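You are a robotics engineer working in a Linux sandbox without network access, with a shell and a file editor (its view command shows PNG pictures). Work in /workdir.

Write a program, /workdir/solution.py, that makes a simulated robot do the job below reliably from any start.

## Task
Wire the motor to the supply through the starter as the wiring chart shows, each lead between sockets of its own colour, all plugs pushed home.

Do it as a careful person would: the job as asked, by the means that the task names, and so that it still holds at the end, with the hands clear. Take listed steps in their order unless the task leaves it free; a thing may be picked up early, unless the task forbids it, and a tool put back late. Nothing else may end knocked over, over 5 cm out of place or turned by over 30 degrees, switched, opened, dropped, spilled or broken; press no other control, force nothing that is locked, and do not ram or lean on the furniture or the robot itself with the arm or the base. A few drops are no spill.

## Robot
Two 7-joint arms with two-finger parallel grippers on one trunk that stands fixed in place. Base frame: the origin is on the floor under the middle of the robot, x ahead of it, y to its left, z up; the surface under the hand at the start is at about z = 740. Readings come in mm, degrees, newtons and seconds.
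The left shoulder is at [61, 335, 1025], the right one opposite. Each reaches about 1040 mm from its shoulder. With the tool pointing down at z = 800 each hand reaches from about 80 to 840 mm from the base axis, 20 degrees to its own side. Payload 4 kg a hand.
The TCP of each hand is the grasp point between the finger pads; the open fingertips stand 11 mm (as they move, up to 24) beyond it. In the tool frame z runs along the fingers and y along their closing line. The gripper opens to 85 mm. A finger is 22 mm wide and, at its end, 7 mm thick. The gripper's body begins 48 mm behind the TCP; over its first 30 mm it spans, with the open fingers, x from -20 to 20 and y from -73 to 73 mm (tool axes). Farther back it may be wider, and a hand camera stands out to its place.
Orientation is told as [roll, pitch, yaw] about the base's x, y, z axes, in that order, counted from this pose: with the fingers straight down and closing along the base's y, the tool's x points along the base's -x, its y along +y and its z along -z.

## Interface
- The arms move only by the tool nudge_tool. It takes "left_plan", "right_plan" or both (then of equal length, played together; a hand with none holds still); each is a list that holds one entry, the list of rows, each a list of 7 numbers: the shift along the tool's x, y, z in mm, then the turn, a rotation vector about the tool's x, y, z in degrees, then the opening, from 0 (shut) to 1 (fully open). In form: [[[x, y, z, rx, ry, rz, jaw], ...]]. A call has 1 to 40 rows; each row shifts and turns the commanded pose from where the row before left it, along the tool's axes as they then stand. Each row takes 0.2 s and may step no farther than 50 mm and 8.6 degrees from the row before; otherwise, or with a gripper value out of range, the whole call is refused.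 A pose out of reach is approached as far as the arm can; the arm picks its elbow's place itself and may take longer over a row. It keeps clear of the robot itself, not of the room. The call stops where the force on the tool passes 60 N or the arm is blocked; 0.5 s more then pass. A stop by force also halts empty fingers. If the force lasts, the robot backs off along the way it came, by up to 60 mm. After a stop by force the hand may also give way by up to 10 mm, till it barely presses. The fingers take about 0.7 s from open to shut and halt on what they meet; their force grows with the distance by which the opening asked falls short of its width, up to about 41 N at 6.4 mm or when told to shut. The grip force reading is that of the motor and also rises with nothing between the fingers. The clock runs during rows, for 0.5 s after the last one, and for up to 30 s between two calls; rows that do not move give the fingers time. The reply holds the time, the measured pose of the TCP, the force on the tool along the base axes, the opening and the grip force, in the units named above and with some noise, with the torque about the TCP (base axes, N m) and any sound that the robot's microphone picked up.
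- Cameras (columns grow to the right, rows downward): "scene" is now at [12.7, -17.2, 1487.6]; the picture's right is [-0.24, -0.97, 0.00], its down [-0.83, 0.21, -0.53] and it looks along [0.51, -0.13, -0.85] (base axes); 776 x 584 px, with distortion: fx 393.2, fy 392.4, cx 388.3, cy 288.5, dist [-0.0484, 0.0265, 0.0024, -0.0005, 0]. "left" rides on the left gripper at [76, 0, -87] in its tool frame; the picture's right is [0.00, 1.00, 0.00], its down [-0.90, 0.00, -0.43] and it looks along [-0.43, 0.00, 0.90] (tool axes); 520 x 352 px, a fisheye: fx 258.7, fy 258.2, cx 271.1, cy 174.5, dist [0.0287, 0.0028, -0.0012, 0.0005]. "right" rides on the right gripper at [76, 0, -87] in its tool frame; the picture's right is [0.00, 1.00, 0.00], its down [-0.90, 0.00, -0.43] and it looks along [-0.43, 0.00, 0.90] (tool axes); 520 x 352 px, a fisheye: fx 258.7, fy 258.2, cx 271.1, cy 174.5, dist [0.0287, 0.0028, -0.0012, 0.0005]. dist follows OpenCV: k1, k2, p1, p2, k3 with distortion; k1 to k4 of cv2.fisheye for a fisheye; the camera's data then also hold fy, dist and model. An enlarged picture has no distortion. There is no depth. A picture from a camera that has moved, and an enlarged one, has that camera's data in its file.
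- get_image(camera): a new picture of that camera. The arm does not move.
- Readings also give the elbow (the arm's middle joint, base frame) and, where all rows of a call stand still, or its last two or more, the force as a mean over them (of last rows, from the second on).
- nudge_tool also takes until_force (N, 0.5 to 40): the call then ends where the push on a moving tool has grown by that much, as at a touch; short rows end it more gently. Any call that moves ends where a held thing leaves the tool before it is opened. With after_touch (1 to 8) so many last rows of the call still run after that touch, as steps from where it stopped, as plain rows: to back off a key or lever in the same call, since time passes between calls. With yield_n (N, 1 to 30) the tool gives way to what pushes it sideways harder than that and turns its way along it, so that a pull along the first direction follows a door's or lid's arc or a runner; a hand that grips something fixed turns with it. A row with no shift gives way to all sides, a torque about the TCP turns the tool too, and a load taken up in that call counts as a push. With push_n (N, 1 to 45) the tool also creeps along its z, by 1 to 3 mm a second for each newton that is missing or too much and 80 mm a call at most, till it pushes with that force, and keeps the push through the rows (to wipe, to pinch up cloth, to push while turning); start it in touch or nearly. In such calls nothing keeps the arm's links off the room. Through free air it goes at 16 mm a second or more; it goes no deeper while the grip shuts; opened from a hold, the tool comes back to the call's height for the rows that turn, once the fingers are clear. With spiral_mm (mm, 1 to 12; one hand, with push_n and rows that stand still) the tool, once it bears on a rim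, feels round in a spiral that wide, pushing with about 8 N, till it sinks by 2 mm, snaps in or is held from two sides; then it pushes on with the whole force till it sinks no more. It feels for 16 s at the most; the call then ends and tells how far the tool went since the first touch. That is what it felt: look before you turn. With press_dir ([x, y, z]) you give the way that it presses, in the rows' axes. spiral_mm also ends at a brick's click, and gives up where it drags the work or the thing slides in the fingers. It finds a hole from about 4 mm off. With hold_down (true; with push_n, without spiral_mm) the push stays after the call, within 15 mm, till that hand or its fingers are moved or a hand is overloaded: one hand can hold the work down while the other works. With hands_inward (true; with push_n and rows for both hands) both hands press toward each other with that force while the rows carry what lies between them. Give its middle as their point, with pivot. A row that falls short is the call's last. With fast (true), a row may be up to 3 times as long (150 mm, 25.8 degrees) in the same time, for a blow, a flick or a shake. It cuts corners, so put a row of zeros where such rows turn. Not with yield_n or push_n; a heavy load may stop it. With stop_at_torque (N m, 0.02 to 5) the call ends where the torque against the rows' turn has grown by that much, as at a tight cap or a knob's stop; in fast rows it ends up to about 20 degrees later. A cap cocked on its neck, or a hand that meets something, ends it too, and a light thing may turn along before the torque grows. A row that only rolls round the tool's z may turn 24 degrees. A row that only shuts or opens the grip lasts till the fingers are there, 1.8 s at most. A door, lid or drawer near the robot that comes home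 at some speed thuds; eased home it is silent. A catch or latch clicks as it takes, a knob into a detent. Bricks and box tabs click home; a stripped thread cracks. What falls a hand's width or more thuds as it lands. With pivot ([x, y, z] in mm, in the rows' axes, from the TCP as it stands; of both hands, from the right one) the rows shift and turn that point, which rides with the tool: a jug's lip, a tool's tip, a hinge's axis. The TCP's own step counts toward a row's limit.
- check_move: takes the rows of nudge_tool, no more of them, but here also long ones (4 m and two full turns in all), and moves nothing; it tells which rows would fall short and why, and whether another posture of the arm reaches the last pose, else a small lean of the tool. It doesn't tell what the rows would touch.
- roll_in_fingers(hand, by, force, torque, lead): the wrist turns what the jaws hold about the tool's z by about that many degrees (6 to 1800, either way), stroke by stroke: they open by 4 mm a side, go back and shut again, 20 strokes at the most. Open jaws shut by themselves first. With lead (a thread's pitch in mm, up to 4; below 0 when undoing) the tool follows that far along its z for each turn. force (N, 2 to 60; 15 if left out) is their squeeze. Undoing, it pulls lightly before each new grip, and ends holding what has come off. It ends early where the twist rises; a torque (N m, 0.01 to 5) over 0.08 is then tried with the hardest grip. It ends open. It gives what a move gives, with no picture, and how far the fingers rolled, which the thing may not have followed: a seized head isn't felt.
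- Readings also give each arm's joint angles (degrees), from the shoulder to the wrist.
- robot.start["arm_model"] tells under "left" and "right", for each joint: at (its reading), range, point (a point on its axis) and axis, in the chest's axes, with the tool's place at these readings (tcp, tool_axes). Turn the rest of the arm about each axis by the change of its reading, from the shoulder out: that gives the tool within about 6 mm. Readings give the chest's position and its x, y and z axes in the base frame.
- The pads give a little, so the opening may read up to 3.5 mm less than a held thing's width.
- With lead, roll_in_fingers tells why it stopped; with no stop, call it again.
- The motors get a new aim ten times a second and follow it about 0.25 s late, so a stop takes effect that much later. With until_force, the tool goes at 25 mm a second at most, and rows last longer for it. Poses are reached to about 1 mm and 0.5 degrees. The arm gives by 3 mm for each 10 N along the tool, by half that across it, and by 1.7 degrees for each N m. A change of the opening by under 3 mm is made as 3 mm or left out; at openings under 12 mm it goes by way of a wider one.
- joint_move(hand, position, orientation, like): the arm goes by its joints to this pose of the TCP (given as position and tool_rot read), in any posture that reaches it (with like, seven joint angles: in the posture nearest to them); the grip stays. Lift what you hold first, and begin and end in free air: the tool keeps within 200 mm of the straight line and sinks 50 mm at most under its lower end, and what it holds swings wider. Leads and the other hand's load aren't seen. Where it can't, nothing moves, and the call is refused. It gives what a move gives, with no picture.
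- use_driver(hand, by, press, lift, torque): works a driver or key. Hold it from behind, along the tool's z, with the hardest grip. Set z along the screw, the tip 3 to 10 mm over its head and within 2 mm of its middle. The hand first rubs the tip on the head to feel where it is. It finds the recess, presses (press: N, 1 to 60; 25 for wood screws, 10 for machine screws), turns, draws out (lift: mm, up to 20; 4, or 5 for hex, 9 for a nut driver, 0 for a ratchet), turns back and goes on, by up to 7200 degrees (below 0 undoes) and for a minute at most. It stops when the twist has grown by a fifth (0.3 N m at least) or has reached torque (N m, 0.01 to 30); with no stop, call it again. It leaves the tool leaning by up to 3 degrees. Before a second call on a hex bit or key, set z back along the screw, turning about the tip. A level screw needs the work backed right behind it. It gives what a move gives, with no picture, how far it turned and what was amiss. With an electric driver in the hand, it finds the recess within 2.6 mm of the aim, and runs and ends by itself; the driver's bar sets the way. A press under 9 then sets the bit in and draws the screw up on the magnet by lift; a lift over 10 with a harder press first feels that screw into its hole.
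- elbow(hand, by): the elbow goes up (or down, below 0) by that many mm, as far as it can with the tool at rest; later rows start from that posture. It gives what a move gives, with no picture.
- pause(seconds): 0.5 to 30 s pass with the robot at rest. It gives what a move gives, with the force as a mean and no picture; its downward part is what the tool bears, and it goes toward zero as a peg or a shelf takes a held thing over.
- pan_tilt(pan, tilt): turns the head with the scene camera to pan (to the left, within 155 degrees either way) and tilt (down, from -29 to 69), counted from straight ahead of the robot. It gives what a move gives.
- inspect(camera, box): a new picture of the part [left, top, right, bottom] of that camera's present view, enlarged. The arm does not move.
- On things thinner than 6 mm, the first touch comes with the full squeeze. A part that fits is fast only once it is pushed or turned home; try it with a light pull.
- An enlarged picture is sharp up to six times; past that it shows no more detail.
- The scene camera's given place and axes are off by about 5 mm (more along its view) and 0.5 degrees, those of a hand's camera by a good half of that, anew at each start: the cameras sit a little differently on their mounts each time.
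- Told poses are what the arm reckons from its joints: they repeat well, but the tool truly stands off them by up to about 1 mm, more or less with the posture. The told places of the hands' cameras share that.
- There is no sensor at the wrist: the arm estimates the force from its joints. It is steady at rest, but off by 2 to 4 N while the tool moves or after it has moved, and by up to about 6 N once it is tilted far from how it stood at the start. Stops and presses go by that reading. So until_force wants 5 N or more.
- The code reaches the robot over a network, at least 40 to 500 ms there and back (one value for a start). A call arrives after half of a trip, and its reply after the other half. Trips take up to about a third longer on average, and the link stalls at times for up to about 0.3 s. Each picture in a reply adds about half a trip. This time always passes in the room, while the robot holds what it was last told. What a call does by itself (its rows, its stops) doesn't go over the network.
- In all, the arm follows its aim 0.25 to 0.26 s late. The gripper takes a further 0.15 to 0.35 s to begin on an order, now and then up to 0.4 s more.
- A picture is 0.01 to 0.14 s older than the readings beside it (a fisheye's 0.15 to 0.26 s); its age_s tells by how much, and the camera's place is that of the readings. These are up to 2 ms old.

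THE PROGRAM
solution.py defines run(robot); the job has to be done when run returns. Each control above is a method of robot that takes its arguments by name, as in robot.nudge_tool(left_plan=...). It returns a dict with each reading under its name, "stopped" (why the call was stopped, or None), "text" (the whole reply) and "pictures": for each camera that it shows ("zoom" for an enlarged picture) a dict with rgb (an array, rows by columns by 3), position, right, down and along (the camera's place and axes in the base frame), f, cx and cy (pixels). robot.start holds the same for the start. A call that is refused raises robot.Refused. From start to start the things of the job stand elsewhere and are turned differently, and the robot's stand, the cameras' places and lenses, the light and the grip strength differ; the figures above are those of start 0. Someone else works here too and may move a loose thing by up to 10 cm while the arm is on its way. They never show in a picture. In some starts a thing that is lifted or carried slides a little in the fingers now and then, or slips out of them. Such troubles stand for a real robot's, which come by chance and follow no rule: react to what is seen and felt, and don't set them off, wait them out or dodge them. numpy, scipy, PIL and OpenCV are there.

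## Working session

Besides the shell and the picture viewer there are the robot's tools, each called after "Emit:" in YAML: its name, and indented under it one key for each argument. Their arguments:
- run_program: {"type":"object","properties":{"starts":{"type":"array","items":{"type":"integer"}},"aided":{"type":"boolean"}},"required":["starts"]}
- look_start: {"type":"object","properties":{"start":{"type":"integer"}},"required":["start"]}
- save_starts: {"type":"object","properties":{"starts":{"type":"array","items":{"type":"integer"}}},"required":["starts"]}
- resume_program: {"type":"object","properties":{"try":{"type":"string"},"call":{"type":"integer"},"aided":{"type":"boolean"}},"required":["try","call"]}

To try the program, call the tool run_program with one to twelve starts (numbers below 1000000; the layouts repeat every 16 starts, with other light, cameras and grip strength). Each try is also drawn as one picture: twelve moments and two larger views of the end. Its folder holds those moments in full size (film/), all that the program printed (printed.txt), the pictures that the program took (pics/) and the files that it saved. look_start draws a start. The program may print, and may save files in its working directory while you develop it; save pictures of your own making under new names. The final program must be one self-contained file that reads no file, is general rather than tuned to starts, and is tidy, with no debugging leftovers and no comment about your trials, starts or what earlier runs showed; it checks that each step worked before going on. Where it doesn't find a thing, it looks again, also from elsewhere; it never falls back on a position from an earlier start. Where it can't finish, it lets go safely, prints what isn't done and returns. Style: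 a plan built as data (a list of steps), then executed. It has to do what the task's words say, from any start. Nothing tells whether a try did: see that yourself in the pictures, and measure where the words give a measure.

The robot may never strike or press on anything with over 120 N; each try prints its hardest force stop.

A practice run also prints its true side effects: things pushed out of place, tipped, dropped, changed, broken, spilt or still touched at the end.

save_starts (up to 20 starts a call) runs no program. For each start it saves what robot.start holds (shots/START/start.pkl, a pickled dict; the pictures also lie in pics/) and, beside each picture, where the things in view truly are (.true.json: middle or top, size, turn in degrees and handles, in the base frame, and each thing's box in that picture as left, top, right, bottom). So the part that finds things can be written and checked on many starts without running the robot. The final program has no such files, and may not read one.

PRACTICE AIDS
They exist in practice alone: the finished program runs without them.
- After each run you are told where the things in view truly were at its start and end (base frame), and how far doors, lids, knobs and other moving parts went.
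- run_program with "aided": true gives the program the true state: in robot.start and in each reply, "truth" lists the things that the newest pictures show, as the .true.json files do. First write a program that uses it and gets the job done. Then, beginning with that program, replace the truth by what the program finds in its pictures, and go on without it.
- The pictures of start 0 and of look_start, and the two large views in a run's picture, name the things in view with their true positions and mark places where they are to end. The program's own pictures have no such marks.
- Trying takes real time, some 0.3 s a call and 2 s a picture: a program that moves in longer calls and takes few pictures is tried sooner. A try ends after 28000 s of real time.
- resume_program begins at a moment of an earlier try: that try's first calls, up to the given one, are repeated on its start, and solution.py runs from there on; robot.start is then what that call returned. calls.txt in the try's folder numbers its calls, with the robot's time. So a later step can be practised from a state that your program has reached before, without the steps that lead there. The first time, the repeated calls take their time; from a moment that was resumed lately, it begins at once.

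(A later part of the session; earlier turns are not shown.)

```bash
cd /workdir && cat src/p3.py
```

```text
# ------------------------------------------------------------------ arms

DOWN = np.diag([-1.0, 1.0, -1.0])
REST_JOINTS = [-78, 30, -92, 90, 40, 76, 145]
WRIST_LENGTH = 310.0


def tool_axes(attitude):
    """The tool's axes for (yaw, lean, roll): lean tips the fingers ahead, roll to the left."""
    yaw, lean, roll = attitude
    return turn(Z, yaw) @ turn(X, roll) @ turn(Y, -lean) @ DOWN


class Arm:
    """One arm with its gripper and camera, moved through poses (place, attitude) in the bench frame."""

    def __init__(self, robot, side):
        self.robot, self.side, self.sign = robot, side, SIDES[side]
        self.bench, self.fix = BASE, np.zeros(6)
        self.reply, self.attitude = robot.start, np.zeros(3)
        self.jaw, self.resting, self.snapped = 1.0, False, False
        self.held = None  # middle and axis of the plug between the fingers, in the tool frame
        self.aim = self.tool
        self.lens = View(robot.start['pictures'][side], self.tool)

    def reading(self, name):
        return np.array(self.reply[f'{self.side}_{name}'], float)

    @property
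    def tool(self):
        """The measured tool frame."""
        axes = Rotation.from_euler('xyz', self.reading('tool_rot'), degrees=True).as_matrix() @ DOWN
        return Frame(self.bench.inward(self.reading('position')), self.bench.axes.T @ axes)

    @property
    def force(self):
        return self.reading('force') @ self.bench.axes

    @property
    def holding(self):
        """Whether the fingers are shut on a plug's body."""
        return 11.5 < self.reading('width') < 15.5 and self.jaw == 0

    @property
    def pinching(self):
        """Whether the fingers are shut on a cable."""
        return 1 < self.reading('width') < 5.5 and self.jaw == 0

    @property
    def tip(self):
        """Where the tip of the held plug is."""
        return self.tool.outward(self.held[0] + PLUG_TIP * self.held[1])

    @property
    def shoulder(self):
        return self.bench.inward([61, 335 * self.sign, 1025])

    def resync(self):
        """Takes the measured pose for the commanded one."""
        self.aim = self.tool

    def bearing(self, place):
        """The yaw from the shoulder to a place."""
        x, y, _ = place - self.shoulder
        return float(np.degrees(np.arctan2(y, x)))

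    def crossing(self, place):
        """The strain of a place so far across that the other hand, at rest, is near."""
        return max(0, -170 - self.sign * self.bench.outward(place)[1]) / 3

    def strain(self, place, attitude):
        """How near a pose is to the ends of the arm's range: 0 at ease, above 10 hardly in reach."""
        stretch = np.linalg.norm(place - WRIST_LENGTH * tool_axes(attitude)[:, 2] - self.shoulder)
        twist = self.sign * (attitude[0] - self.bearing(place))
        return max(0, abs(stretch - 495) - 185) / 4 + max(0, abs(twist - 110) - 125) / 5 + self.crossing(place)

    def eased(self, place, yaw, lean):
        """The pose at a place, as near to this lean and to no roll as the arm is at ease in."""
        options = [(yaw, lean + more, roll) for more in range(-15, 46, 5) for roll in range(-30, 31, 10)]
        return place, min(options, key=lambda a: abs(a[1] - lean) + 1.5 * abs(a[2]) + 12 * self.strain(place, a))

    def rows(self, poses, step, swing=6.5, gently=False):
        """Rows that lead straight through poses, and the frame and attitude that they end in."""
        at, attitude = self.aim, self.attitude
        rows = []
        for place, goal in poses:
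            start, goal = at.origin, np.asarray(goal, float)
            count = max(np.linalg.norm(place - start) / step, np.linalg.norm(goal - attitude) / swing + 0.3)
            count = max(int(1.6 * count) + 1, 12) if gently else int(count) + 1
            shares = np.arange(1, count + 1) / count
            for share in (1 - np.cos(np.pi * shares)) / 2 if gently else shares:
                point, axes = start + share * (place - start), tool_axes(attitude + share * (goal - attitude))
                spin = Rotation.from_matrix(at.axes.T @ axes).as_rotvec(degrees=True)
                spin *= min(1, 1.3 * swing / max(np.linalg.norm(spin), 1e-9))
                rows.append([*map(float, at.inward(point)), *map(float, spin), float(self.jaw)])
                at = Frame(point, at.axes @ turn(spin, 1))
            attitude = goal
        return rows, (at, attitude)

    def can_reach(self, poses):
        """Whether the arm can go through these poses from where it is."""
        try:
            reply = self.robot.check_move(**{f'{self.side}_plan': [self.rows(poses, 300, 45)[0]]})
        except self.robot.Refused:
            NOTE('  check refused') #dev
            return False
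        NOTE('  check', self.side, len(self.rows(poses, 300, 45)[0]), reply['text'][:260]) #dev
        return 'every row is in reach' in reply['text']

    def play(self, rows, **options):
        """Runs rows; returns why they were stopped, or None."""
        self.resting = False
        for part in np.array_split(rows, (len(rows) + 39) // 40):
            self.reply = self.robot.nudge_tool(**{f'{self.side}_plan': [part.tolist()]}, **options)
            self.snapped |= 'snap' in self.reply['text']
            if self.reply['stopped']:
                self.resync()
                return self.reply['stopped']
        return None

    def go(self, *poses, step=45, gently=False, **options):
        """Moves through poses; returns why it was stopped, or None."""
        before = self.attitude
        rows, (self.aim, self.attitude) = self.rows(poses, step, gently=gently)
        stopped = self.play(rows, **options)
        if stopped:
            passed = np.linspace(before, self.attitude, 30)
            self.attitude = min(passed, key=lambda a: np.linalg.norm(tool_axes(a) - self.aim.axes))
        LOG(self, 'go', len(rows), stopped) #dev
        return stopped

    def move(self, *poses, **options):
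        """Moves through free air, and checks that it arrived with what it holds."""
        stopped = self.go(*poses, **options)
        if self.held and not self.holding:
            raise Trouble('the plug slipped out of the fingers')
        if stopped or np.linalg.norm(self.tool.origin - self.aim.origin) > 8:
            self.resync()
            raise Trouble(f'the {self.side} hand did not arrive ({stopped or "out of reach"})')

    def shifted(self, shift):
        """The commanded pose, moved aside."""
        return self.aim.origin + shift, self.attitude

    def press(self, idle, travel):
        """Pushes toward the panels, ever harder, till a plug snaps in or the hand has gone so far.

        A bent arm also pushes aside, which jams a plug: the hand shifts to keep that force at its idle value.
        """
        end = self.tool.origin[0] + travel
        while not self.snapped and self.tool.origin[0] < end and self.aim.origin[0] < end + 25:
            load = self.force - idle
            if load[0] < -42 or self.go(self.shifted([2, *np.clip(0.8 * load[1:], -2.5, 2.5)]), step=2):
                break
        self.go((self.tool.origin, self.attitude), step=4)

    def wait(self):
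        self.play([[0.0] * 6 + [float(self.jaw)]])

    def grip(self, opening):
        self.jaw, self.held = opening / 85, None
        self.wait()
        LOG(self, 'grip') #dev

    def rest(self):
        """Takes the hand up and out of the head camera's view, with the elbow out."""
        if self.resting:
            return
        place, yaw, lean = [480, 480 * self.sign, 1120], 20 * self.sign, 20
        try:
            self.reply = self.robot.joint_move(
                hand=self.side, position=place, orientation=[0, -lean, yaw], like=REST_JOINTS)
        except self.robot.Refused:
            self.go(self.shifted(80 * Z), (self.bench.inward(place), (yaw, lean, 0)))
        self.attitude, self.resting = np.array([yaw, lean, 0.0]), True
        self.resync()
        LOG(self, 'rest', self.reply['stopped']) #dev

    def picture(self, points=None):
        """A picture by the hand's camera, of all that it sees or enlarged round some points."""
        self.wait()
        self.resync()
        if points is None:
            return self.robot.get_image(camera=self.side)['pictures'][self.side]
        box = self.lens.box(self.tool.inward(points))
        return self.robot.inspect(camera=self.side, box=box)['pictures']['zoom']


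# ------------------------------------------------------------------ grasps

FINGER_REACH, HOVER = 23.0, 90.0
GRIPPER = (  # sections along the tool: (z, half its x, half its y when shut, what a mm of opening adds to that)
    (23, 11, 9, 0.5), (10, 11, 11, 0.5), (0, 12, 15, 0.5), (-10, 13, 23, 0.45), (-20, 14, 32, 0.4),
    (-42, 20, 60, 0.15), (-60, 20, 62, 0.15), (-75, 20, 63, 0.1), (-100, 42, 62, 0))


def grasp_pose(point, yaw, lean):
    """The pose in which the fingertips end just under a plug's body, on both sides of a point of its axis."""
    attitude = np.array([yaw, lean, 0.0])
    fingers = tool_axes(attitude)[:, 2]
    height = FINGER_REACH * np.cos(np.radians(lean)) + 11 * abs(np.sin(np.radians(lean))) - PLUG_RADIUS
    return point + fingers * height / fingers[2], attitude


def pointing(held, tip, yaw=0):
    """The pose that holds a plug level, with its tip at a place."""
    middle, axis = held
    attitude = np.array([yaw, np.degrees(np.arctan2(axis[2], -axis[0])), 0])
    return tip - tool_axes(attitude) @ (middle + PLUG_TIP * axis), attitude


def room(pose, opening, filled=()):
    """How far the gripper stays, level, from the boxes and from the plugs in the filled sockets."""
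    place, attitude = pose
    hull = [grid([-x, 0, x], np.linspace(-1, 1, 11) * (y + more * opening), [z]) for z, x, y, more in GRIPPER]
    points = place + np.reshape(hull, (-1, 3)) @ tool_axes(attitude).T
    solids = [*BOXES, *[(-58, 0, nominal(name)[1] - 7, nominal(name)[1] + 7, 53) for name in filled]]
    gaps = [np.hypot(np.maximum(abs(points[:, 0] - (x0 + x1) / 2) - (x1 - x0) / 2, 0),
                     np.maximum(abs(points[:, 1] - (y0 + y1) / 2) - (y1 - y0) / 2, 0))[points[:, 2] < top + 8]
            for x0, x1, y0, y1, top in solids]
    return np.concatenate(gaps).min()


def pluggable(held):
    """Whether a plug that is held so goes home before the gripper meets the panel."""
    return room(pointing(held, nominal('A1') + PLUG_HOME * X), 0) > 0


@dataclass
class Grasp:
    """A way to take a plug: where along it, how far turned from it, and with what lean."""
    arm: Arm
    plug: Plug
    along: float = -11
    twist: float = 0
    lean: float = 15
    cost: float = 0
    overhang: float = 0  # where a piece of cable stands in for the plug: how far beyond it the plug is

    @property
    def opening(self):
        return 25 + 0.45 * abs(self.twist)

    @property
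    def pose(self):
        point = self.plug.at(self.along)
        easiest = self.arm.bearing(point) + 110 * self.arm.sign
        return grasp_pose(point, easiest + wrap(self.plug.yaw + self.twist - easiest), self.lean)

    @property
    def held(self):
        """How the plug will sit in the fingers."""
        place, attitude = self.pose
        tool, axis = Frame(place, tool_axes(attitude)), heading(attitude[0])
        return tool.inward(self.plug.at(self.along) - self.along * axis), axis @ tool.axes

    @property
    def approach(self):
        place, attitude = self.pose
        return [(place + 180 * Z, attitude), (place + HOVER * Z, attitude)]

    @property
    def kind(self):
        return self.arm.side, self.along, self.twist, self.lean


def grasps(survey, plug, arms):
    """The ways to take a plug that keep clear of the boxes, with what speaks against each as its cost."""
    others, found = survey.others(plug), []
    for along, twist in grid([-11, -17, -7], [0, -14, 14, -28, 28]).reshape(-1, 2):
        half = 22.5 + 0.225 * abs(twist)
        footprint = grid(range(-14, 15), np.arange(-half, half), [-4])[:, :, 0] @ turn(Z, plug.yaw + twist).T
        crowd = survey.view.sample(others, plug.at(along) + footprint).sum()
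        for arm in arms:
            for lean in (15, 5, 22, -5):
                grasp = Grasp(arm, plug, along, twist, lean)
                clear, strain = room(grasp.pose, grasp.opening, survey.filled), arm.strain(*grasp.pose)
                if clear > 2 and strain < 14:
                    grasp.cost = (crowd / 10 + abs(along + 11) / 4 + abs(twist) / 3 + abs(lean - 14) / 4
                                  + 2 * max(0, 8 - clear) + strain + plug.doubt)
                    found.append(grasp)
    return found


def cable_grasps(survey, plug, arm, bias):
    """The ways to take a lead by the cable behind a plug, with a bias added to their cost."""
    beside = grid(range(-14, 15), [*range(-23, -5), *range(6, 24)], [-4])[:, :, 0]
    found = []
    for piece in survey.cable(plug)[2::2]:
        grasp = Grasp(arm, piece, along=0, lean=0, overhang=np.linalg.norm(piece.middle - plug.middle))
        crowd = survey.view.sample(np.float32(survey.taken), piece.middle + beside @ turn(Z, piece.yaw).T).sum()
        strain = arm.strain(*grasp.pose)
        if crowd < 60 and room(grasp.pose, grasp.opening, survey.filled) > 8 and strain < 14:
            grasp.cost = bias + crowd / 4 + grasp.overhang / 20 + strain + plug.doubt
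            found.append(grasp)
    return found


# ------------------------------------------------------------------ routes

HANG_Z, TOUCH_Z, STAND_OFF = 450.0, 395.0, 40.0


def hanging(arm, point, height=HANG_Z):
    """The pose in which the free plug of a held lead hangs over a point of the table."""
    yaw = arm.bearing(point)
    return arm.eased(point * [1, 1, 0] + 45 * heading(yaw) + height * Z, yaw, 35)


def lifting(grasp):
    """The way up that draws a lead off the table."""
    return [hanging(grasp.arm, np.array([-140, grasp.plug.middle[1], 0]))]


def plugging(held, name):
    """The way from above to a socket, and into it."""
    return [pointing(held, nominal(name) + shift) for shift in (50 * Z - STAND_OFF * X, -STAND_OFF * X, 26 * X)]


def landing(grasp, spot):
    """The way that sets the free plug of a hanging lead on a spot."""
    return [hanging(grasp.arm, spot), hanging(grasp.arm, spot, TOUCH_Z - grasp.overhang)]


def first_end(grasp, name, spot):
    """The way from a grasp to a socket that leaves the lead's free plug on a spot."""
    return [*lifting(grasp), *landing(grasp, spot), *plugging(grasp.held, name)]


def second_end(grasp, name):
    """The low way from a grasp to a socket."""
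    return [grasp.approach[1], *plugging(grasp.held, name)]


def parking(grasp, spot, yaw, side):
    """The way that lays a lead down as a U, with the free plug on a spot and the held end beside it.

    A plug that droops from a held cable touches down early, so the hand goes aside while it is still high.
    """
    arm, held, berth, droop = grasp.arm, grasp.held, Frame(spot, turn(Z, yaw)), grasp.overhang
    tip = berth.outward([PLUG_TIP - droop, (45 + 0.2 * droop) * side, PLUG_RADIUS])
    return [*lifting(grasp), *landing(grasp, berth.outward([20 - 0.25 * droop, 0, 0])),
            arm.eased(berth.outward([-70, 0, 265 - 0.6 * droop]), yaw, 25),
            arm.eased(berth.outward([-70, (25 + 0.5 * droop) * side, 130 + 0.4 * droop]), yaw, 15),
            pointing(held, tip + 40 * Z, yaw), pointing(held, tip + 3 * Z, yaw)]


def landing_spots(survey, arms, name, other):
    """Spots (cost, place) for a lead's free plug, from which it goes to the other socket."""
    side = np.sign(nominal(other)[1] - nominal(name)[1])
    spots = []
    for distance, angle in grid([210, 245, 280], range(95, 176, 8)).reshape(-1, 2):
        way = heading(side * angle)
        spot = nominal(name) * Y - 70 * X + distance * way
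        lying = Plug('', spot - 25 * way + PLUG_RADIUS * Z, side * (angle - 20), 1)
        strain = min(g.arm.strain(*g.pose) + g.arm.strain(*plugging(g.held, other)[2])
                     for g in (Grasp(arm, lying) for arm in arms))
        cost = (100 * survey.crowding(lying.middle, side * angle, 55, 45) + abs(distance - 255) / 15 + strain
                + max(0, survey.near + 110 - spot[0]) / 4 + max(0, spot[0] + 150) / 4)
        spots.append((cost, spot))
    return sorted(spots, key=lambda s: s[0])


def berths(survey, arm, goal=None):
    """Places (cost, spot, yaw, side) to lay a lead down: out of the sockets' way, or near the y of goal."""
    found = []
    for x, y, side in grid([-70, -20, 30], np.arange(survey.right + 50, survey.left - 50, 20), [-1, 1]).reshape(-1, 3):
        spot = np.array([x, y, 0])
        middle = spot + 20 * side * Y
        astray = max(0, 400 - abs(middle[1] - nominal('W')[1] / 2)) if goal is None else abs(y - goal) / 4
        for yaw in (0.4 * arm.bearing(spot), 0.8 * arm.bearing(spot)):
            strain = arm.strain(*grasp_pose(middle + PLUG_RADIUS * Z, yaw, 15))
            if astray < 60 and strain < 8:
                crowd = (2 * survey.crowding(middle, yaw, 50, 52)
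                         + survey.crowding(middle - 125 * heading(yaw), yaw, 75, 45))
                found.append((100 * crowd + astray / 2 + strain + abs(x + 20) / 25, spot, yaw, side))
    return sorted(found, key=lambda b: b[0])
```

```bash
cd /workdir && cat src/p4.py | head -420
```

```text
# ------------------------------------------------------------------ the work

class Wiring:
    """The robot at the bench, with what it knows of the job so far."""

    def __init__(self, robot):
        self.robot = robot
        self.arms = {side: Arm(robot, side) for side in SIDES}
        self.bench, self.head_fix = BASE, np.zeros(6)
        self.overview, self.sightings = None, {}
        self.map = None  # the newest survey
        self.laid = {}  # socket: where its lead's other plug was set down, and the plugs that lay about before
        self.tried = []  # the grasps begun so far
        self.home = set()  # the sockets whose plugs were seen to be home

    # -------------------------------------------------------------- looking

    def rest(self):
        for arm in self.arms.values():
            arm.rest()

    def head_pictures(self):
        """Three enlarged pictures that cover the table, with both hands out of the way."""
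        self.rest()
        view = View(self.overview, self.bench, self.head_fix)
        boxes = [view.box(grid([-345, 230], [y, y - 450], [0])) for y in (330, -90, -510)]
        return [self.robot.inspect(camera='scene', box=box)['pictures']['zoom'] for box in boxes]

    def survey(self):
        self.map = Survey([View(p, self.bench, self.head_fix) for p in self.head_pictures()])
        SHOW(self.map) #dev

    def search(self, colour):
        """Looks from above, with the hands' cameras, for the plugs of a colour that the survey lacks."""
        for side, y in (('left', 130), ('left', -170), ('right', -770), ('right', -470)):
            if len(self.map.loose(colour)) >= self.map.due(colour):
                break
            arm, place = self.arms[side], np.array([-100, y, 340])
            arm.move(arm.eased(place, arm.bearing(place) / 2, 5))
            view = View(arm.picture(grid([-320, 110], [y - 210, y, y + 210], [0])), self.bench, arm.fix)
            arm.rest()
            SHOW(Survey([view], self.map.edges)) #dev
            for plug in Survey([view], self.map.edges).loose(colour):
                if plug.likeness > 0.85 and all(np.linalg.norm(plug.middle - p.middle) > 11 for p in self.map.plugs):
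                    self.map.plugs.append(plug)

    def refine(self):
        self.bench, fixes = adjust(self.bench, self.sightings)
        self.head_fix = fixes['scene']
        for side, arm in self.arms.items():
            arm.bench, arm.fix = self.bench, fixes.get(side, arm.fix)
            arm.resync()

    def find_sockets(self):
        """Finds the row of sockets with the head camera."""
        self.rest()
        for pan, tilt in ((-5, 55), (-20, 50), (12, 50), (-5, 40)):
            self.robot.pan_tilt(pan=pan, tilt=tilt)
            self.overview = self.robot.get_image(camera='scene')['pictures']['scene']
            self.bench = find_row(View(self.overview)) or BASE
            if self.bench is not BASE:
                seen = [sight_rings(picture, self.bench, self.head_fix, 22) for picture in self.head_pictures()]
                if sum(len(places) for _, places, _ in seen) >= 12:
                    self.sightings['scene'] = seen
                    return self.refine()
        raise Trouble('the sockets are not to be seen')

    def calibrate(self, side):
        """Looks at the sockets from several sides to learn how a hand's camera sits, first roughly, then finely."""
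        arm, pictures = self.arms[side], []
        for name, distance in (('N', 225), ('L2', 200)) if side == 'left' else (('2', 225), ('6', 200)):
            for yaw, lean, roll in ((0, 10, 0), (-30, 15, 0), (0, 30, 8), (35, 15, 0), (0, 15, -25)):
                attitude = (yaw * arm.sign, lean, roll * arm.sign)
                sight = tool_axes(attitude) @ (arm.lens.position + distance * arm.lens.axes[2])
                arm.go((nominal(name) - sight, attitude))
                pictures.append(arm.picture())
            arm.rest()
            for reach in (40, 22):
                self.sightings[side] = [sight_rings(picture, self.bench, arm.fix, reach, 330) for picture in pictures]
                self.refine()
                NOTE('calib', side, [len(s[1]) for s in self.sightings[side]], self.bench.origin, self.bench.axes[1, 0] * 57.3, arm.fix, self.head_fix) #dev
            if sum(len(places) >= 3 for _, places, _ in self.sightings[side]) >= 4:
                return
        raise Trouble(f'the {side} camera does not see the sockets')

    def sight(self, arm, name):
        """Measures, just before a socket, how the plug sits in the fingers; returns the socket's mouth."""
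        colour, (middle, axis) = SOCKETS[name][1], arm.held
        picture = arm.picture([arm.tool.outward(middle - 42 * axis), *(nominal(name) + [[0, -18, 18], [0, 18, 18]])])
        view = View(picture, Frame(self.bench.outward(arm.tool.origin), self.bench.axes @ arm.tool.axes), arm.fix)
        # A black plug shines at this angle, but stays darker than the panel behind its tip.
        behind = middle + grid([PLUG_TIP - 10, PLUG_TIP + 40], [-5.5, 5.5], [-6, 6]) @ [axis, Y, np.cross(axis, Y)]
        tint = tints(view.rgb / white_of(view.rgb[outline(view, behind, view.rgb.shape)]) / 1.5)[colour]
        ignore = outline(view, arm.tool.inward(nominal(name) + grid([0], [-11, 11], [-10.5, 30])), tint.shape)
        for sign in (-1, 1):
            ignore |= outline(view, grid([-11, 11], [5.8 * sign, 45 * sign], [-50, FINGER_REACH]), tint.shape)
        *held, mismatch = fit_plug(view, tint, ignore, middle, axis, 5)
        ring = find_ring(View(picture, self.bench, arm.fix), nominal(name), colour, 5)
        NOTE('  sight', name, mismatch, None if ring is None else ring - nominal(name)) #dev
        _, (_, lean, _) = pointing(held, nominal(name))
        if mismatch > 0.25 or abs(lean - arm.attitude[1]) > 13 or lean > 30 or not pluggable(held):
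            raise Trouble(f'the {colour} plug has slid in the fingers')
        arm.held = held
        return nominal(name) if ring is None else ring

    def gap(self, arm, name):
        """How far the plug in a socket is from home, seen from above; None if there is no plug."""
        arm.move((seat(name) + [-20, 0, 80], (0, 10, 0)))
        view = View(arm.picture(seat(name) + grid([-55, 20], [-20, 20], [0])), self.bench, arm.fix)
        tint = tints(view.rgb / white_of(view.rgb))[SOCKETS[name][1]]
        ignore = outline(view, nominal(name) + grid([-3, 8], [-16, 16], [-11, 40]), tint.shape)
        middle, _, mismatch = fit_plug(view, tint, ignore, seat(name), X, 0.3)
        gap = (seat(name) - middle)[0]
        NOTE('  gap', name, seat(name) - middle, mismatch) #dev
        return gap if mismatch < 0.25 and -4 < gap < 15 else None

    # -------------------------------------------------------------- taking and laying

    def choose(self, options):
        """The cheapest of the options (cost, grasp, onward route, its arguments) that its arm can follow."""
        def weight(option):
            cost, grasp = option[:2]
            failed = [g for g in self.tried if np.linalg.norm(g.plug.middle - grasp.plug.middle) < 14]
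            return cost + sum(30 if g.kind == grasp.kind else 8 for g in failed)

        checked = set()
        for cost, grasp, route, *rest in sorted(options, key=weight):
            kind = (grasp.arm.side, id(grasp.plug), grasp.lean, np.sign(grasp.twist), str(rest))
            if kind not in checked and len(checked) < 40:
                checked.add(kind)
                if grasp.arm.can_reach([*grasp.approach, grasp.pose, *route(grasp, *rest)]):
                    NOTE('chosen', cost, rest) #dev
                    self.tried.append(grasp)
                    return grasp, *rest
        return None

    def awkward(self, plug):
        """Whether the last two grasps were begun at or near a plug that still lies there."""
        return sum(np.linalg.norm(grasp.plug.middle - plug.middle) < 40 for grasp in self.tried[-2:]) == 2

    def pick(self, grasp):
        """Takes a lead up from the table, by a plug or by its cable."""
        arm = grasp.arm
        NOTE('pick', arm.side, grasp.plug.colour, grasp.plug.middle, grasp.plug.yaw, grasp.along, grasp.twist, grasp.lean, grasp.cost, 'CABLE %d' % grasp.overhang if grasp.overhang else '') #dev
        arm.jaw = grasp.opening / 85
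        arm.move(*grasp.approach)
        if grasp.overhang:
            self.hoist(grasp)
        else:
            self.locate(grasp)
            self.clasp(grasp)
            arm.move(arm.shifted(50 * Z), step=20)

    def hoist(self, grasp):
        """Lifts a lead slowly by its cable, and lays it back if it holds fast."""
        arm = grasp.arm
        self.pinch(grasp)
        if not arm.pinching:
            raise Trouble(f'the {grasp.plug.colour} cable was missed')
        low, clear = arm.shifted(10 * Z), arm.shifted(35 * Z)
        arm.move(clear, step=20)
        if arm.go(*lifting(grasp), until_force=8):
            arm.move(clear, low, step=20)
            raise Trouble(f'the {grasp.plug.colour} cable holds fast')

    def locate(self, grasp):
        """Corrects a grasp by a close look at its plug."""
        arm, plug = grasp.arm, grasp.plug
        view = View(arm.picture(plug.middle + grid([-55, 55], [-55, 55], [0])), self.bench, arm.fix)
        tint = tints(evened(view.rgb, 91))[plug.colour]
        nearby = grid(range(-10, 11), range(-10, 11), range(-12, 13, 4)).reshape(-1, 3)
        seen = match_plug(view, tint, plug.colour, nearby + [*plug.middle[:2], plug.yaw])
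        NOTE('  seen', seen.middle - plug.middle, wrap(seen.yaw - plug.yaw), seen.likeness) #dev
        if seen.likeness < 0.65 or abs(wrap(seen.yaw - plug.yaw)) > 30:
            raise Trouble(f'the {plug.colour} plug is not where it was seen')
        grasp.plug = seen
        if room(grasp.pose, grasp.opening, self.map.filled) < 0.5:
            raise Trouble(f'there is no room for the fingers at the {plug.colour} plug')

    @staticmethod
    def pinch(grasp):
        """Brings the open fingers down on both sides of a plug or a cable and shuts them."""
        arm, (place, attitude) = grasp.arm, grasp.pose
        attitude[0] = arm.attitude[0] + wrap(attitude[0] - arm.attitude[0])
        arm.move((place + 55 * Z, attitude))
        arm.go((place, attitude), step=5, until_force=14)
        if arm.tool.origin[2] > place[2] + 5:
            raise Trouble('something is in the way of the fingers')
        arm.grip(0)

    def clasp(self, grasp):
        """Takes hold of a plug and notes how it sits in the fingers."""
        arm, (middle, axis) = grasp.arm, grasp.held
        self.pinch(grasp)
        if not arm.holding:
            raise Trouble(f'the {grasp.plug.colour} plug was missed')
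        arm.held = middle + (arm.aim.origin - arm.tool.origin)[2] * arm.tool.axes[2], axis

    @staticmethod
    def release(arm):
        """Opens the fingers a little and draws them up and away."""
        arm.grip(24)
        arm.resync()
        arm.move(arm.shifted(-45 * arm.tool.axes[:, 2]), step=15)

    def set_down(self, arm, near):
        """Lays the held plug on a bare spot of the table before the sockets."""
        spots = grid(range(-230, -110, 20), near[1] + np.arange(-60, 61, 20), [0]).reshape(-1, 3)
        spot = min(spots, key=lambda s: self.map.crowding(s, 0, 35, 28) + np.linalg.norm(s - near) / 2000)
        place, attitude = grasp_pose(spot + PLUG_RADIUS * Z, 0, 12)
        arm.go((place + 80 * Z, attitude), step=25)
        arm.go((place + 3 * Z, attitude), step=5, until_force=8)

    def let_go(self):
        """Lays down what is held, and takes both hands up."""
        for arm in self.arms.values():
            if not arm.resting:
                arm.resync()
                if arm.holding or (arm.pinching and arm.aim.origin[2] > 60):
                    arm.go(arm.shifted(-np.clip(arm.aim.origin[0] + 75, 0, 40) * X), step=8)
                    arm.go(arm.shifted(max(0, 110 - arm.aim.origin[2]) * Z), step=20)
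                    self.set_down(arm, arm.aim.origin * Y - 150 * X)
                arm.grip(26)
                arm.go(arm.shifted(max(0, 170 - arm.aim.origin[2]) * Z), step=25)

    # -------------------------------------------------------------- plugging

    def insert(self, arm, name):
        """Feels the held plug into a socket, pushes it home and lets go."""
        arm.move(plugging(arm.held, name)[0], step=30)
        for _ in range(4):
            arm.move(plugging(arm.held, name)[1], step=10)
            mouth = self.sight(arm, name)
            arm.move(pointing(arm.held, mouth - 15 * X), pointing(arm.held, mouth - 4 * X), step=12)
            idle, arm.snapped = arm.force, False
            arm.go(pointing(arm.held, mouth + 13 * X), step=1, until_force=11)
            touch = arm.tip[0]
            NOTE('  felt', arm.tip - mouth) #dev
            if touch < 7.5:
                arm.play([[0.0] * 7] * 2, push_n=10, spiral_mm=6, press_dir=arm.tool.axes[0].tolist())
                arm.resync()
                LOG(arm, 'spiral'); NOTE('  spiralled', arm.tip - mouth) #dev
            if arm.snapped or arm.tip[0] > 7.5:
                arm.press(idle, PLUG_HOME + 3.5 - arm.tip[0])
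                NOTE('  pushed', arm.tip - mouth) #dev
                self.release(arm)
                return self.settle(arm, name, arm.snapped)
            # The tip met the panel: that tells how far along the line of sight it is.
            ray, (middle, axis) = arm.tip - arm.tool.outward(arm.lens.position), arm.held
            arm.held = middle - ray * touch / ray[0] @ arm.tool.axes, axis
        raise Trouble(f'the plug does not find socket {name}')

    def settle(self, arm, name, snapped):
        """Checks that the plug in a socket is home, and else presses it in from behind."""
        self.home.discard(name)
        for _ in range(4):
            gap = self.gap(arm, name)
            if gap is None:
                raise Trouble(f'no plug is seen in socket {name}')
            if gap < (2 if snapped else 0.5):
                return self.home.add(name)
            place, attitude = grasp_pose(seat(name) - (gap + 43) * X, 0, 5)
            arm.grip(22)
            arm.move((place + 50 * Z, attitude), (place, attitude), step=15)
            arm.grip(8.5)
            idle, arm.snapped = arm.force, False
            arm.go(arm.shifted(14 * X), step=1, until_force=8)
            arm.press(idle, gap + 5)
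            NOTE('  pressed', arm.tool.origin - place) #dev
            snapped = snapped or arm.snapped
            self.release(arm)
        raise Trouble(f'the plug in socket {name} does not go home')

    def plug_hanging(self, grasp, name, spot):
        """Lifts a lead by its held plug, sets the free plug on a spot and puts the held one in a socket."""
        self.laid[name] = spot, self.map.plugs
        for pose in (*lifting(grasp), *landing(grasp, spot)):
            grasp.arm.move(pose, gently=True)
        self.insert(grasp.arm, name)

    def start_lead(self, ends, plugs):
        """Plugs in one end of the lead of one of these plugs, at best of one that lies before its sockets."""
        options, middle = [], sum(nominal(name)[1] for name in ends) / 2
        ways = [g for plug in plugs for g in grasps(self.map, plug, self.arms.values()) if pluggable(g.held)]
        for name, other in (ends, ends[::-1]):
            spots = landing_spots(self.map, self.arms.values(), name, other)[:2]
            for grasp in ways:
                strain = grasp.arm.strain(*plugging(grasp.held, name)[2])
                effort = grasp.cost + strain + abs(grasp.plug.middle[1] - middle) / 15
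                options += [(effort + cost, grasp, first_end, name, spot)
                            for cost, spot in spots if max(strain, grasp.arm.crossing(spot)) < 12]
        choice = self.choose(options)
        if choice:
            self.pick(choice[0])
            self.plug_hanging(*choice)
        return bool(choice)

    def finish_lead(self, name, other):
        """Plugs in the free end of the lead that is in the other socket."""
        spot, before = self.laid.get(other, (nominal(other), []))

        def doubt(plug):
            """How unlikely a plug is to belong to this lead, rather than to another of its colour."""
            unmoved = any(np.linalg.norm(plug.middle - old.middle) < 8 for old in before)
            NOTE('  doubt', plug.middle, np.linalg.norm(plug.middle - spot), unmoved, self.map.joined(plug, other)) #dev
            return np.linalg.norm(plug.middle - spot) + 400 * unmoved + 200 * (not self.map.joined(plug, other))

        plugs = sorted((p for p in self.map.loose(SOCKETS[name][1])
                        if doubt(p) < 400 and np.linalg.norm(p.at(-PLUG_TIP) - seat(other)) < 400), key=doubt)
        ways = grasps(self.map, plugs[0], self.arms.values()) if plugs else []
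        choice = self.choose([(g.cost + g.arm.strain(*plugging(g.held, name)[2]), g, second_end, name)
                              for g in ways if pluggable(g.held)])
        if choice:
            self.pick(choice[0])
            self.insert(choice[0].arm, name)
        return bool(choice)

    def restart_lead(self, name, other):
        """Draws the plug out of a socket again, to set down its lead's free end anew."""
        plug = Plug(SOCKETS[name][1], seat(name), 0, 1)
        spots = landing_spots(self.map, self.arms.values(), name, other)[:6]
        last = self.laid.get(name, [plug.middle])[0]
        ways = [Grasp(arm, plug, -14) for arm in self.arms.values()]
        choice = self.choose([
            (cost + 3 * g.arm.strain(*g.pose) - np.linalg.norm(spot - last) / 8, g, first_end, name, spot)
            for g in ways for cost, spot in spots if g.arm.crossing(spot) < 12])
        if not choice:
            raise Trouble(f'the plug in socket {name} is out of reach')
        arm = choice[0].arm
        arm.grip(24)
        arm.move(*choice[0].approach)
        self.clasp(choice[0])
        arm.move(arm.shifted(-STAND_OFF * X), step=4)
        self.plug_hanging(*choice)

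    def park(self, plugs, goal=None):
        """Lays the lead of one of these plugs down elsewhere, taking it by the cable if the plug is hard to take."""
        options = []
        for arm in self.arms.values() if plugs else ():
            places, ways = berths(self.map, arm, goal)[:12:3], []
            for plug in plugs:
                ways += grasps(self.map, plug, [arm])
                ways += cable_grasps(self.map, plug, arm, -40 if self.awkward(plug) else 40)
            options += [(grasp.cost + cost + abs(grasp.plug.middle[1] - berth[0][1]) / 50, grasp, parking, *berth)
                        for grasp in ways for cost, *berth in places]
        choice = self.choose(options)
        if choice:
            arm = choice[0].arm
            self.pick(choice[0])
            *high, middle, low, over, down = parking(*choice)
            for pose in high:
                arm.move(pose, gently=True)
            arm.move(middle, low, over, step=25)
            arm.go(down, step=5, until_force=10)
            self.release(arm)
        return bool(choice)

    # -------------------------------------------------------------- the steps of the plan

    def connect(self, *ends):
        """Joins two sockets with a lead, after taking away the leads that it would cover."""
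        colour = SOCKETS[ends[0]][1]
        left, right = (nominal(name)[1] for name in ends)
        # A lead that no hand can take straight to its sockets is first laid where both hands reach.
        relay = np.clip((left + right) / 2, *(self.bench.inward([500, y, 0])[1] for y in (-100, 100)))
        for attempt in range(14):
            filled, empty = [n for n in ends if n in self.map.filled], [n for n in ends if n not in self.map.filled]
            NOTE('CONNECT', ends, empty) #dev
            if not empty:
                return
            covered = [p for p in self.map.plugs if p.colour != colour and attempt < 7
                       and right - 30 < p.middle[1] < left + 30 and p.middle[0] < 0]
            try:
                self.search(colour)
                wanted = self.map.loose(colour)
                awkward = [plug for plug in wanted if self.awkward(plug)]
                if filled:
                    if awkward or not self.finish_lead(*empty, *filled):
                        self.restart_lead(*filled, *empty)
                elif not (self.park(covered) or self.park(awkward, relay)
                          or self.start_lead(ends, wanted) or self.park(wanted, relay)):
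                    raise Trouble(f'no {colour} lead is seen that can be taken')
            except Trouble as trouble:
                print(f'{ends[0]} to {ends[1]}: {trouble}; looking again')
                NOTE('TROUBLE', trouble) #dev
                self.let_go()
            self.survey()
        if not self.map.filled.issuperset(ends):
            raise Trouble(f'{ends[0]} and {ends[1]} could not be joined')

    def check(self, name):
        """Makes sure that the plug in a socket is still home."""
        above = seat(name) + 60 * Z
        arm, other = sorted(self.arms.values(), key=lambda a: a.strain(above, (0, 10, 0)) + abs(a.bearing(above)) / 20)
        other.rest()
        self.settle(arm, name, name in self.home)
```

```bash
cd /workdir && cat src/p5.py && cat src/p1.py
```

```text
PLAN = [
    ('find_sockets',), ('calibrate', 'left'), ('calibrate', 'right'), ('survey',),
    *[('connect', *ends) for ends in CHART],
    *[('connect', *ends) for ends in CHART],  # once more, for any lead that is still or again open
    *[('check', name) for name in SOCKETS],
    ('survey',),
]


def run(robot):
    wiring = Wiring(robot)
    for step, *arguments in PLAN:
        try:
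            getattr(wiring, step)(*arguments)
        except (Trouble, robot.Refused) as trouble:
            print(f'Not done: {step} {" ".join(arguments)}: {trouble}')
            NOTE('NOT DONE', step, arguments, trouble) #dev
            wiring.let_go()
            if wiring.map is None:
                return
    wiring.rest()
    missing = [name for name in SOCKETS if name not in wiring.map.filled & wiring.home]
    print(f'No plug is home in: {", ".join(missing)}' if missing else 'All eight leads are plugged in and home.')
"""Wires a motor to its supply through a starter with eight patch leads.

Places are in mm in the bench frame: the origin is on the table top under
socket L1, x runs into the panels, y to the left and z up.
"""
from dataclasses import dataclass

import cv2
import numpy as np
from scipy.optimize import least_squares, minimize
from scipy.spatial.transform import Rotation

# ------------------------------------------------------------------ the job

CHART = [('2', 'U'), ('4', 'V'), ('6', 'W'), ('L1', '1'), ('L3', '5'), ('N', 'A2'), ('L2', '3'), ('C', 'A1')]
SOCKETS = {  # name: (place in the row, colour)
    'L1': (0, 'yellow'), 'L2': (1, 'green'), 'L3': (2, 'red'), 'N': (3, 'blue'), 'C': (4, 'black'),
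    '1': (6, 'yellow'), '3': (7, 'green'), '5': (8, 'red'), 'A2': (9, 'blue'), 'A1': (10, 'black'),
    '2': (11, 'yellow'), '4': (12, 'green'), '6': (13, 'red'),
    'U': (15, 'yellow'), 'V': (16, 'green'), 'W': (17, 'red'),
}
HUES = {'red': 0, 'yellow': 47, 'green': 140, 'blue': 222}
COLOURS = (*HUES, 'black')
SIDES = {'left': 1, 'right': -1}

TABLE_Z = 740.0
SOCKET_PITCH, SOCKET_Z, RING_RADIUS = 36.0, 45.0, 9.1
PLUG_RADIUS, PLUG_TIP, PLUG_HOME = 7.0, 25.5, 17.2
PLUG_SHAPE = (  # shroud, body and strain relief as rims: (along the axis from the middle, radius)
    ((9.5, 3.8), (24.8, 3.8), (25.5, 3.2)),
    ((-26, 4.8), (-22.3, 6.6), (7.5, 6.6), (9.5, 5.4)),
    ((-35.8, 2.75), (-26, 3.8)))
X, Y, Z = np.eye(3)


class Trouble(Exception):
    """A step that could not be done."""


def unit(v):
    return v / np.linalg.norm(v, axis=-1, keepdims=True)


def heading(yaw):
    """The level unit vector(s) at this yaw in degrees."""
    a = np.radians(yaw)
    return np.stack([np.cos(a), np.sin(a), np.zeros_like(a)], -1)


def turn(axis, degrees):
    return Rotation.from_rotvec(np.multiply(axis, degrees), degrees=True).as_matrix()


def wrap(degrees):
    return (degrees + 180) % 360 - 180


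def grid(*ranges):
    """All points of a grid, as an array [..., len(ranges)]."""
    return np.stack(np.meshgrid(*ranges, indexing='ij'), -1).astype(float)


def nominal(name):
    """Where a socket's mouth belongs in the row."""
    return np.array([0, -SOCKET_PITCH * SOCKETS[name][0], SOCKET_Z])


def seat(name):
    """Where the middle of a plug is that is pushed home in a socket."""
    return nominal(name) + (PLUG_HOME - PLUG_TIP) * X


@dataclass
class Frame:
    """An origin and three axes (the columns), told in an outer frame."""
    origin: np.ndarray
    axes: np.ndarray

    def inward(self, points):
        return (np.asarray(points, float) - self.origin) @ self.axes

    def outward(self, points):
        return np.asarray(points, float) @ self.axes.T + self.origin


BASE = Frame(np.zeros(3), np.eye(3))


# ------------------------------------------------------------------ cameras

class View:
    """A picture and its camera, told in a given frame.

    fix corrects the camera's mount: a shift (mm) and a turn (degrees) in its own axes.
    """

    def __init__(self, picture, frame=BASE, fix=np.zeros(6)):
        self.rgb = picture['rgb']
        u, _, v = np.linalg.svd(np.array([picture[k] for k in ('right', 'down', 'along')], float))
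        told = u @ v @ frame.axes
        self.position = frame.inward(picture['position']) + fix[:3] @ told
        self.axes = turn(fix[3:], 1).T @ told
        self.focal = np.array([picture['f'], picture.get('fy', picture['f'])])
        self.middle = np.array([picture['cx'], picture['cy']])
        self.model = picture.get('model')
        self.dist = picture.get('dist')

    def project(self, points):
        seen = (np.asarray(points, float) - self.position) @ self.axes.T
        n = seen[..., :2] / np.maximum(seen[..., 2:], 1e-3)
        r2 = (n ** 2).sum(-1, keepdims=True)
        if self.model == 'fisheye':
            r = np.sqrt(r2) + 1e-12
            angle = np.arctan(r)
            n = n * angle * np.polyval([*self.dist[::-1], 1], angle ** 2) / r
        elif self.dist is not None:
            k1, k2, p1, p2, k3 = self.dist
            x, y = n[..., :1], n[..., 1:]
            n = n * (1 + r2 * (k1 + r2 * (k2 + r2 * k3))) + np.concatenate(
                [2 * p1 * x * y + p2 * (r2 + 2 * x * x), p1 * (r2 + 2 * y * y) + 2 * p2 * x * y], -1)
        return n * self.focal + self.middle

    def shows(self, points, margin=1):
        pixels = self.project(points)
        return ((pixels >= margin) & (pixels < np.array(self.rgb.shape[1::-1]) - margin)).all(-1)

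    def sample(self, image, points):
        """What an image of this view holds at a 2-D array of points."""
        pixels = self.project(points).astype(np.float32)
        return cv2.remap(image, pixels, None, cv2.INTER_LINEAR, borderMode=cv2.BORDER_REPLICATE)

    def box(self, points):
        """The part of the picture that holds the points."""
        pixels = self.project(points).reshape(-1, 2)
        pixels = np.clip(pixels, 0, np.array(self.rgb.shape[1::-1]) - 1)
        return [int(v) for v in (*pixels.min(0), *pixels.max(0))]

    def onto(self, point, normal, level):
        """Slides a point along its line of sight to the plane point . normal = level."""
        ray = point - self.position
        return point + ray * np.expand_dims((level - point @ normal) / (ray @ normal), -1)


def white_of(rgb):
    """The colour of the pale ground that fills much of a picture."""
    pixels = rgb.reshape(-1, 3).astype(np.float32)
    light = pixels.min(1)
    low, high = np.percentile(light, [70, 92])
    return np.maximum(np.median(pixels[(light >= low) & (light <= high)], axis=0), 1)


def evened(rgb, size):
    """A picture with its white ground at 1, and shadows wider than size pixels taken out."""
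    rgb = (rgb / white_of(rgb)).astype(np.float32)
    ground = cv2.morphologyEx(cv2.blur(rgb.min(-1), (3, 3)), cv2.MORPH_CLOSE, np.ones((size, size)))
    return rgb / cv2.blur(ground, (5, 5)).clip(0.35, 1.2)[..., None]


def tints(rgb):
    """For each lead colour, how much each pixel of a white-balanced picture is of it (0 to 1)."""
    hsv = cv2.cvtColor(rgb.astype(np.float32), cv2.COLOR_RGB2HSV)
    hue, light = hsv[..., 0], hsv[..., 2]
    chroma = hsv[..., 1] * light / (light + 0.05)
    vivid = np.clip((chroma - 0.2) / 0.35, 0, 1)
    maps = {c: vivid * np.clip((34 - abs(wrap(hue - h))) / 12, 0, 1) for c, h in HUES.items()}
    maps['black'] = np.clip((0.6 - light) / 0.25, 0, 1) * np.clip((0.45 - chroma) / 0.2, 0, 1)
    return maps


# ------------------------------------------------------------------ sockets

def find_row(view):
    """The bench frame, from the row of coloured rings in a picture; None if it is not seen."""
    maps = tints(view.rgb / white_of(view.rgb))
    image = np.dstack([maps[c] for c in HUES])
    half, span = int(SOCKET_PITCH / 4), int(-nominal('W')[1] / 2)
    level = grid(np.arange(350, 950, 2), np.arange(700, -900, -2), [TABLE_Z + SOCKET_Z])[:, :, 0]
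    width = level.shape[1] - span - 2 * half
    rings = [(place * 2 * half + half, COLOURS.index(colour))
             for place, colour in SOCKETS.values() if colour in HUES]
    best, bench = 0.06 * len(rings), None
    for yaw in np.arange(-20, 20.1, 0.75):
        points = level @ turn(Z, yaw).T
        top = cv2.GaussianBlur(view.sample(image, points), (0, 0), 2)
        score = 0
        for at, c in rings:
            here, before, after = (top[:, k:k + width, c] for k in (at, at - half, at + half))
            score = score + 0.3 * np.tanh((here - np.maximum(before, after)) / 0.3)
        if score.max() > best:
            i, j = np.unravel_index(score.argmax(), score.shape)
            best, bench = score.max(), Frame(points[i, j + half] - SOCKET_Z * Z, turn(Z, yaw))
    return bench


def find_ring(view, near, colour, reach):
    """The middle of the socket's ring that is seen within reach of a point of the panel, or None."""
    step, rim = 0.25, RING_RADIUS + 2.5
    span = np.arange(-reach - rim, reach + rim + step / 2, step)
    points = near + grid([0], span, span)[0]
    patch = view.sample(view.rgb, points).astype(np.float32)
    patch /= white_of(patch)
    ink = np.clip((0.8 - patch.min(-1)) / 0.4, 0, 1)
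    offsets = np.arange(-rim, rim + step / 2, step)
    radius = np.linalg.norm(grid(offsets, offsets), axis=-1).astype(np.float32)
    edge = (RING_RADIUS - radius) * np.exp(-(radius - RING_RADIUS) ** 2 / 1.6)
    edge = np.where(edge > 0, edge / edge[edge > 0].sum(), -edge / edge[edge < 0].sum())
    band = (abs(radius - 6.8) < 0.8).astype(np.float32)
    score = cv2.matchTemplate(ink, edge, cv2.TM_CCORR)
    coloured = cv2.matchTemplate(tints(patch)[colour], band / band.sum(), cv2.TM_CCORR) > 0.3
    i, j = np.unravel_index((score * coloured).argmax(), score.shape)
    if score[i, j] < 0.28 or min(i, j) == 0 or max(i, j) == len(score) - 1:
        return None
    peak = score[i - 1:i + 2, j - 1:j + 2]
    peak = peak - peak.min() + 1e-9
    shift = (peak[..., None] * grid([-1, 0, 1], [-1, 0, 1])).sum((0, 1)) / peak.sum()
    middle = points[i + len(offsets) // 2, j + len(offsets) // 2] + np.array([0, *shift]) * step
    return middle if view.shows(middle, 15) else None


def sight_rings(picture, bench, fix, reach, farthest=np.inf):
    """The sockets that a picture shows within reach of their places: (picture, places, pixels)."""
    view = View(picture, bench, fix)
    places, pixels = [], []
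    for name, (_, colour) in SOCKETS.items():
        place = nominal(name)
        if np.linalg.norm(place - view.position) < farthest and view.shows(place):
            ring = find_ring(view, place, colour, reach)
            if ring is not None:
                places.append(place)
                pixels.append(view.project(ring))
    return picture, np.reshape(places, (-1, 3)), np.reshape(pixels, (-1, 2))


def adjust(bench, sightings):
    """The bench frame and the cameras' fixes that best explain {camera: [sighting, ...]}."""
    spreads = {camera: [5, 5, 12, 0.5, 0.5, 0.5] if camera == 'scene' else [3, 3, 4, 0.3, 0.3, 0.3]
               for camera in sightings}

    def unpack(x):
        return (Frame(bench.outward(x[:3]), bench.axes @ turn(Z, x[3])),
                dict(zip(sightings, x[4:].reshape(-1, 6))))

    def misfit(x):
        frame, fixes = unpack(x)
        terms = [[(frame.origin[2] - TABLE_Z) / 3]]
        for camera, seen in sightings.items():
            terms.append(fixes[camera] / spreads[camera])
            terms += [(View(picture, frame, fixes[camera]).project(places) - pixels).ravel() / 0.6
                      for picture, places, pixels in seen]
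        return np.concatenate(terms)

    return unpack(least_squares(misfit, np.zeros(4 + 6 * len(sightings)), loss='soft_l1').x)
```

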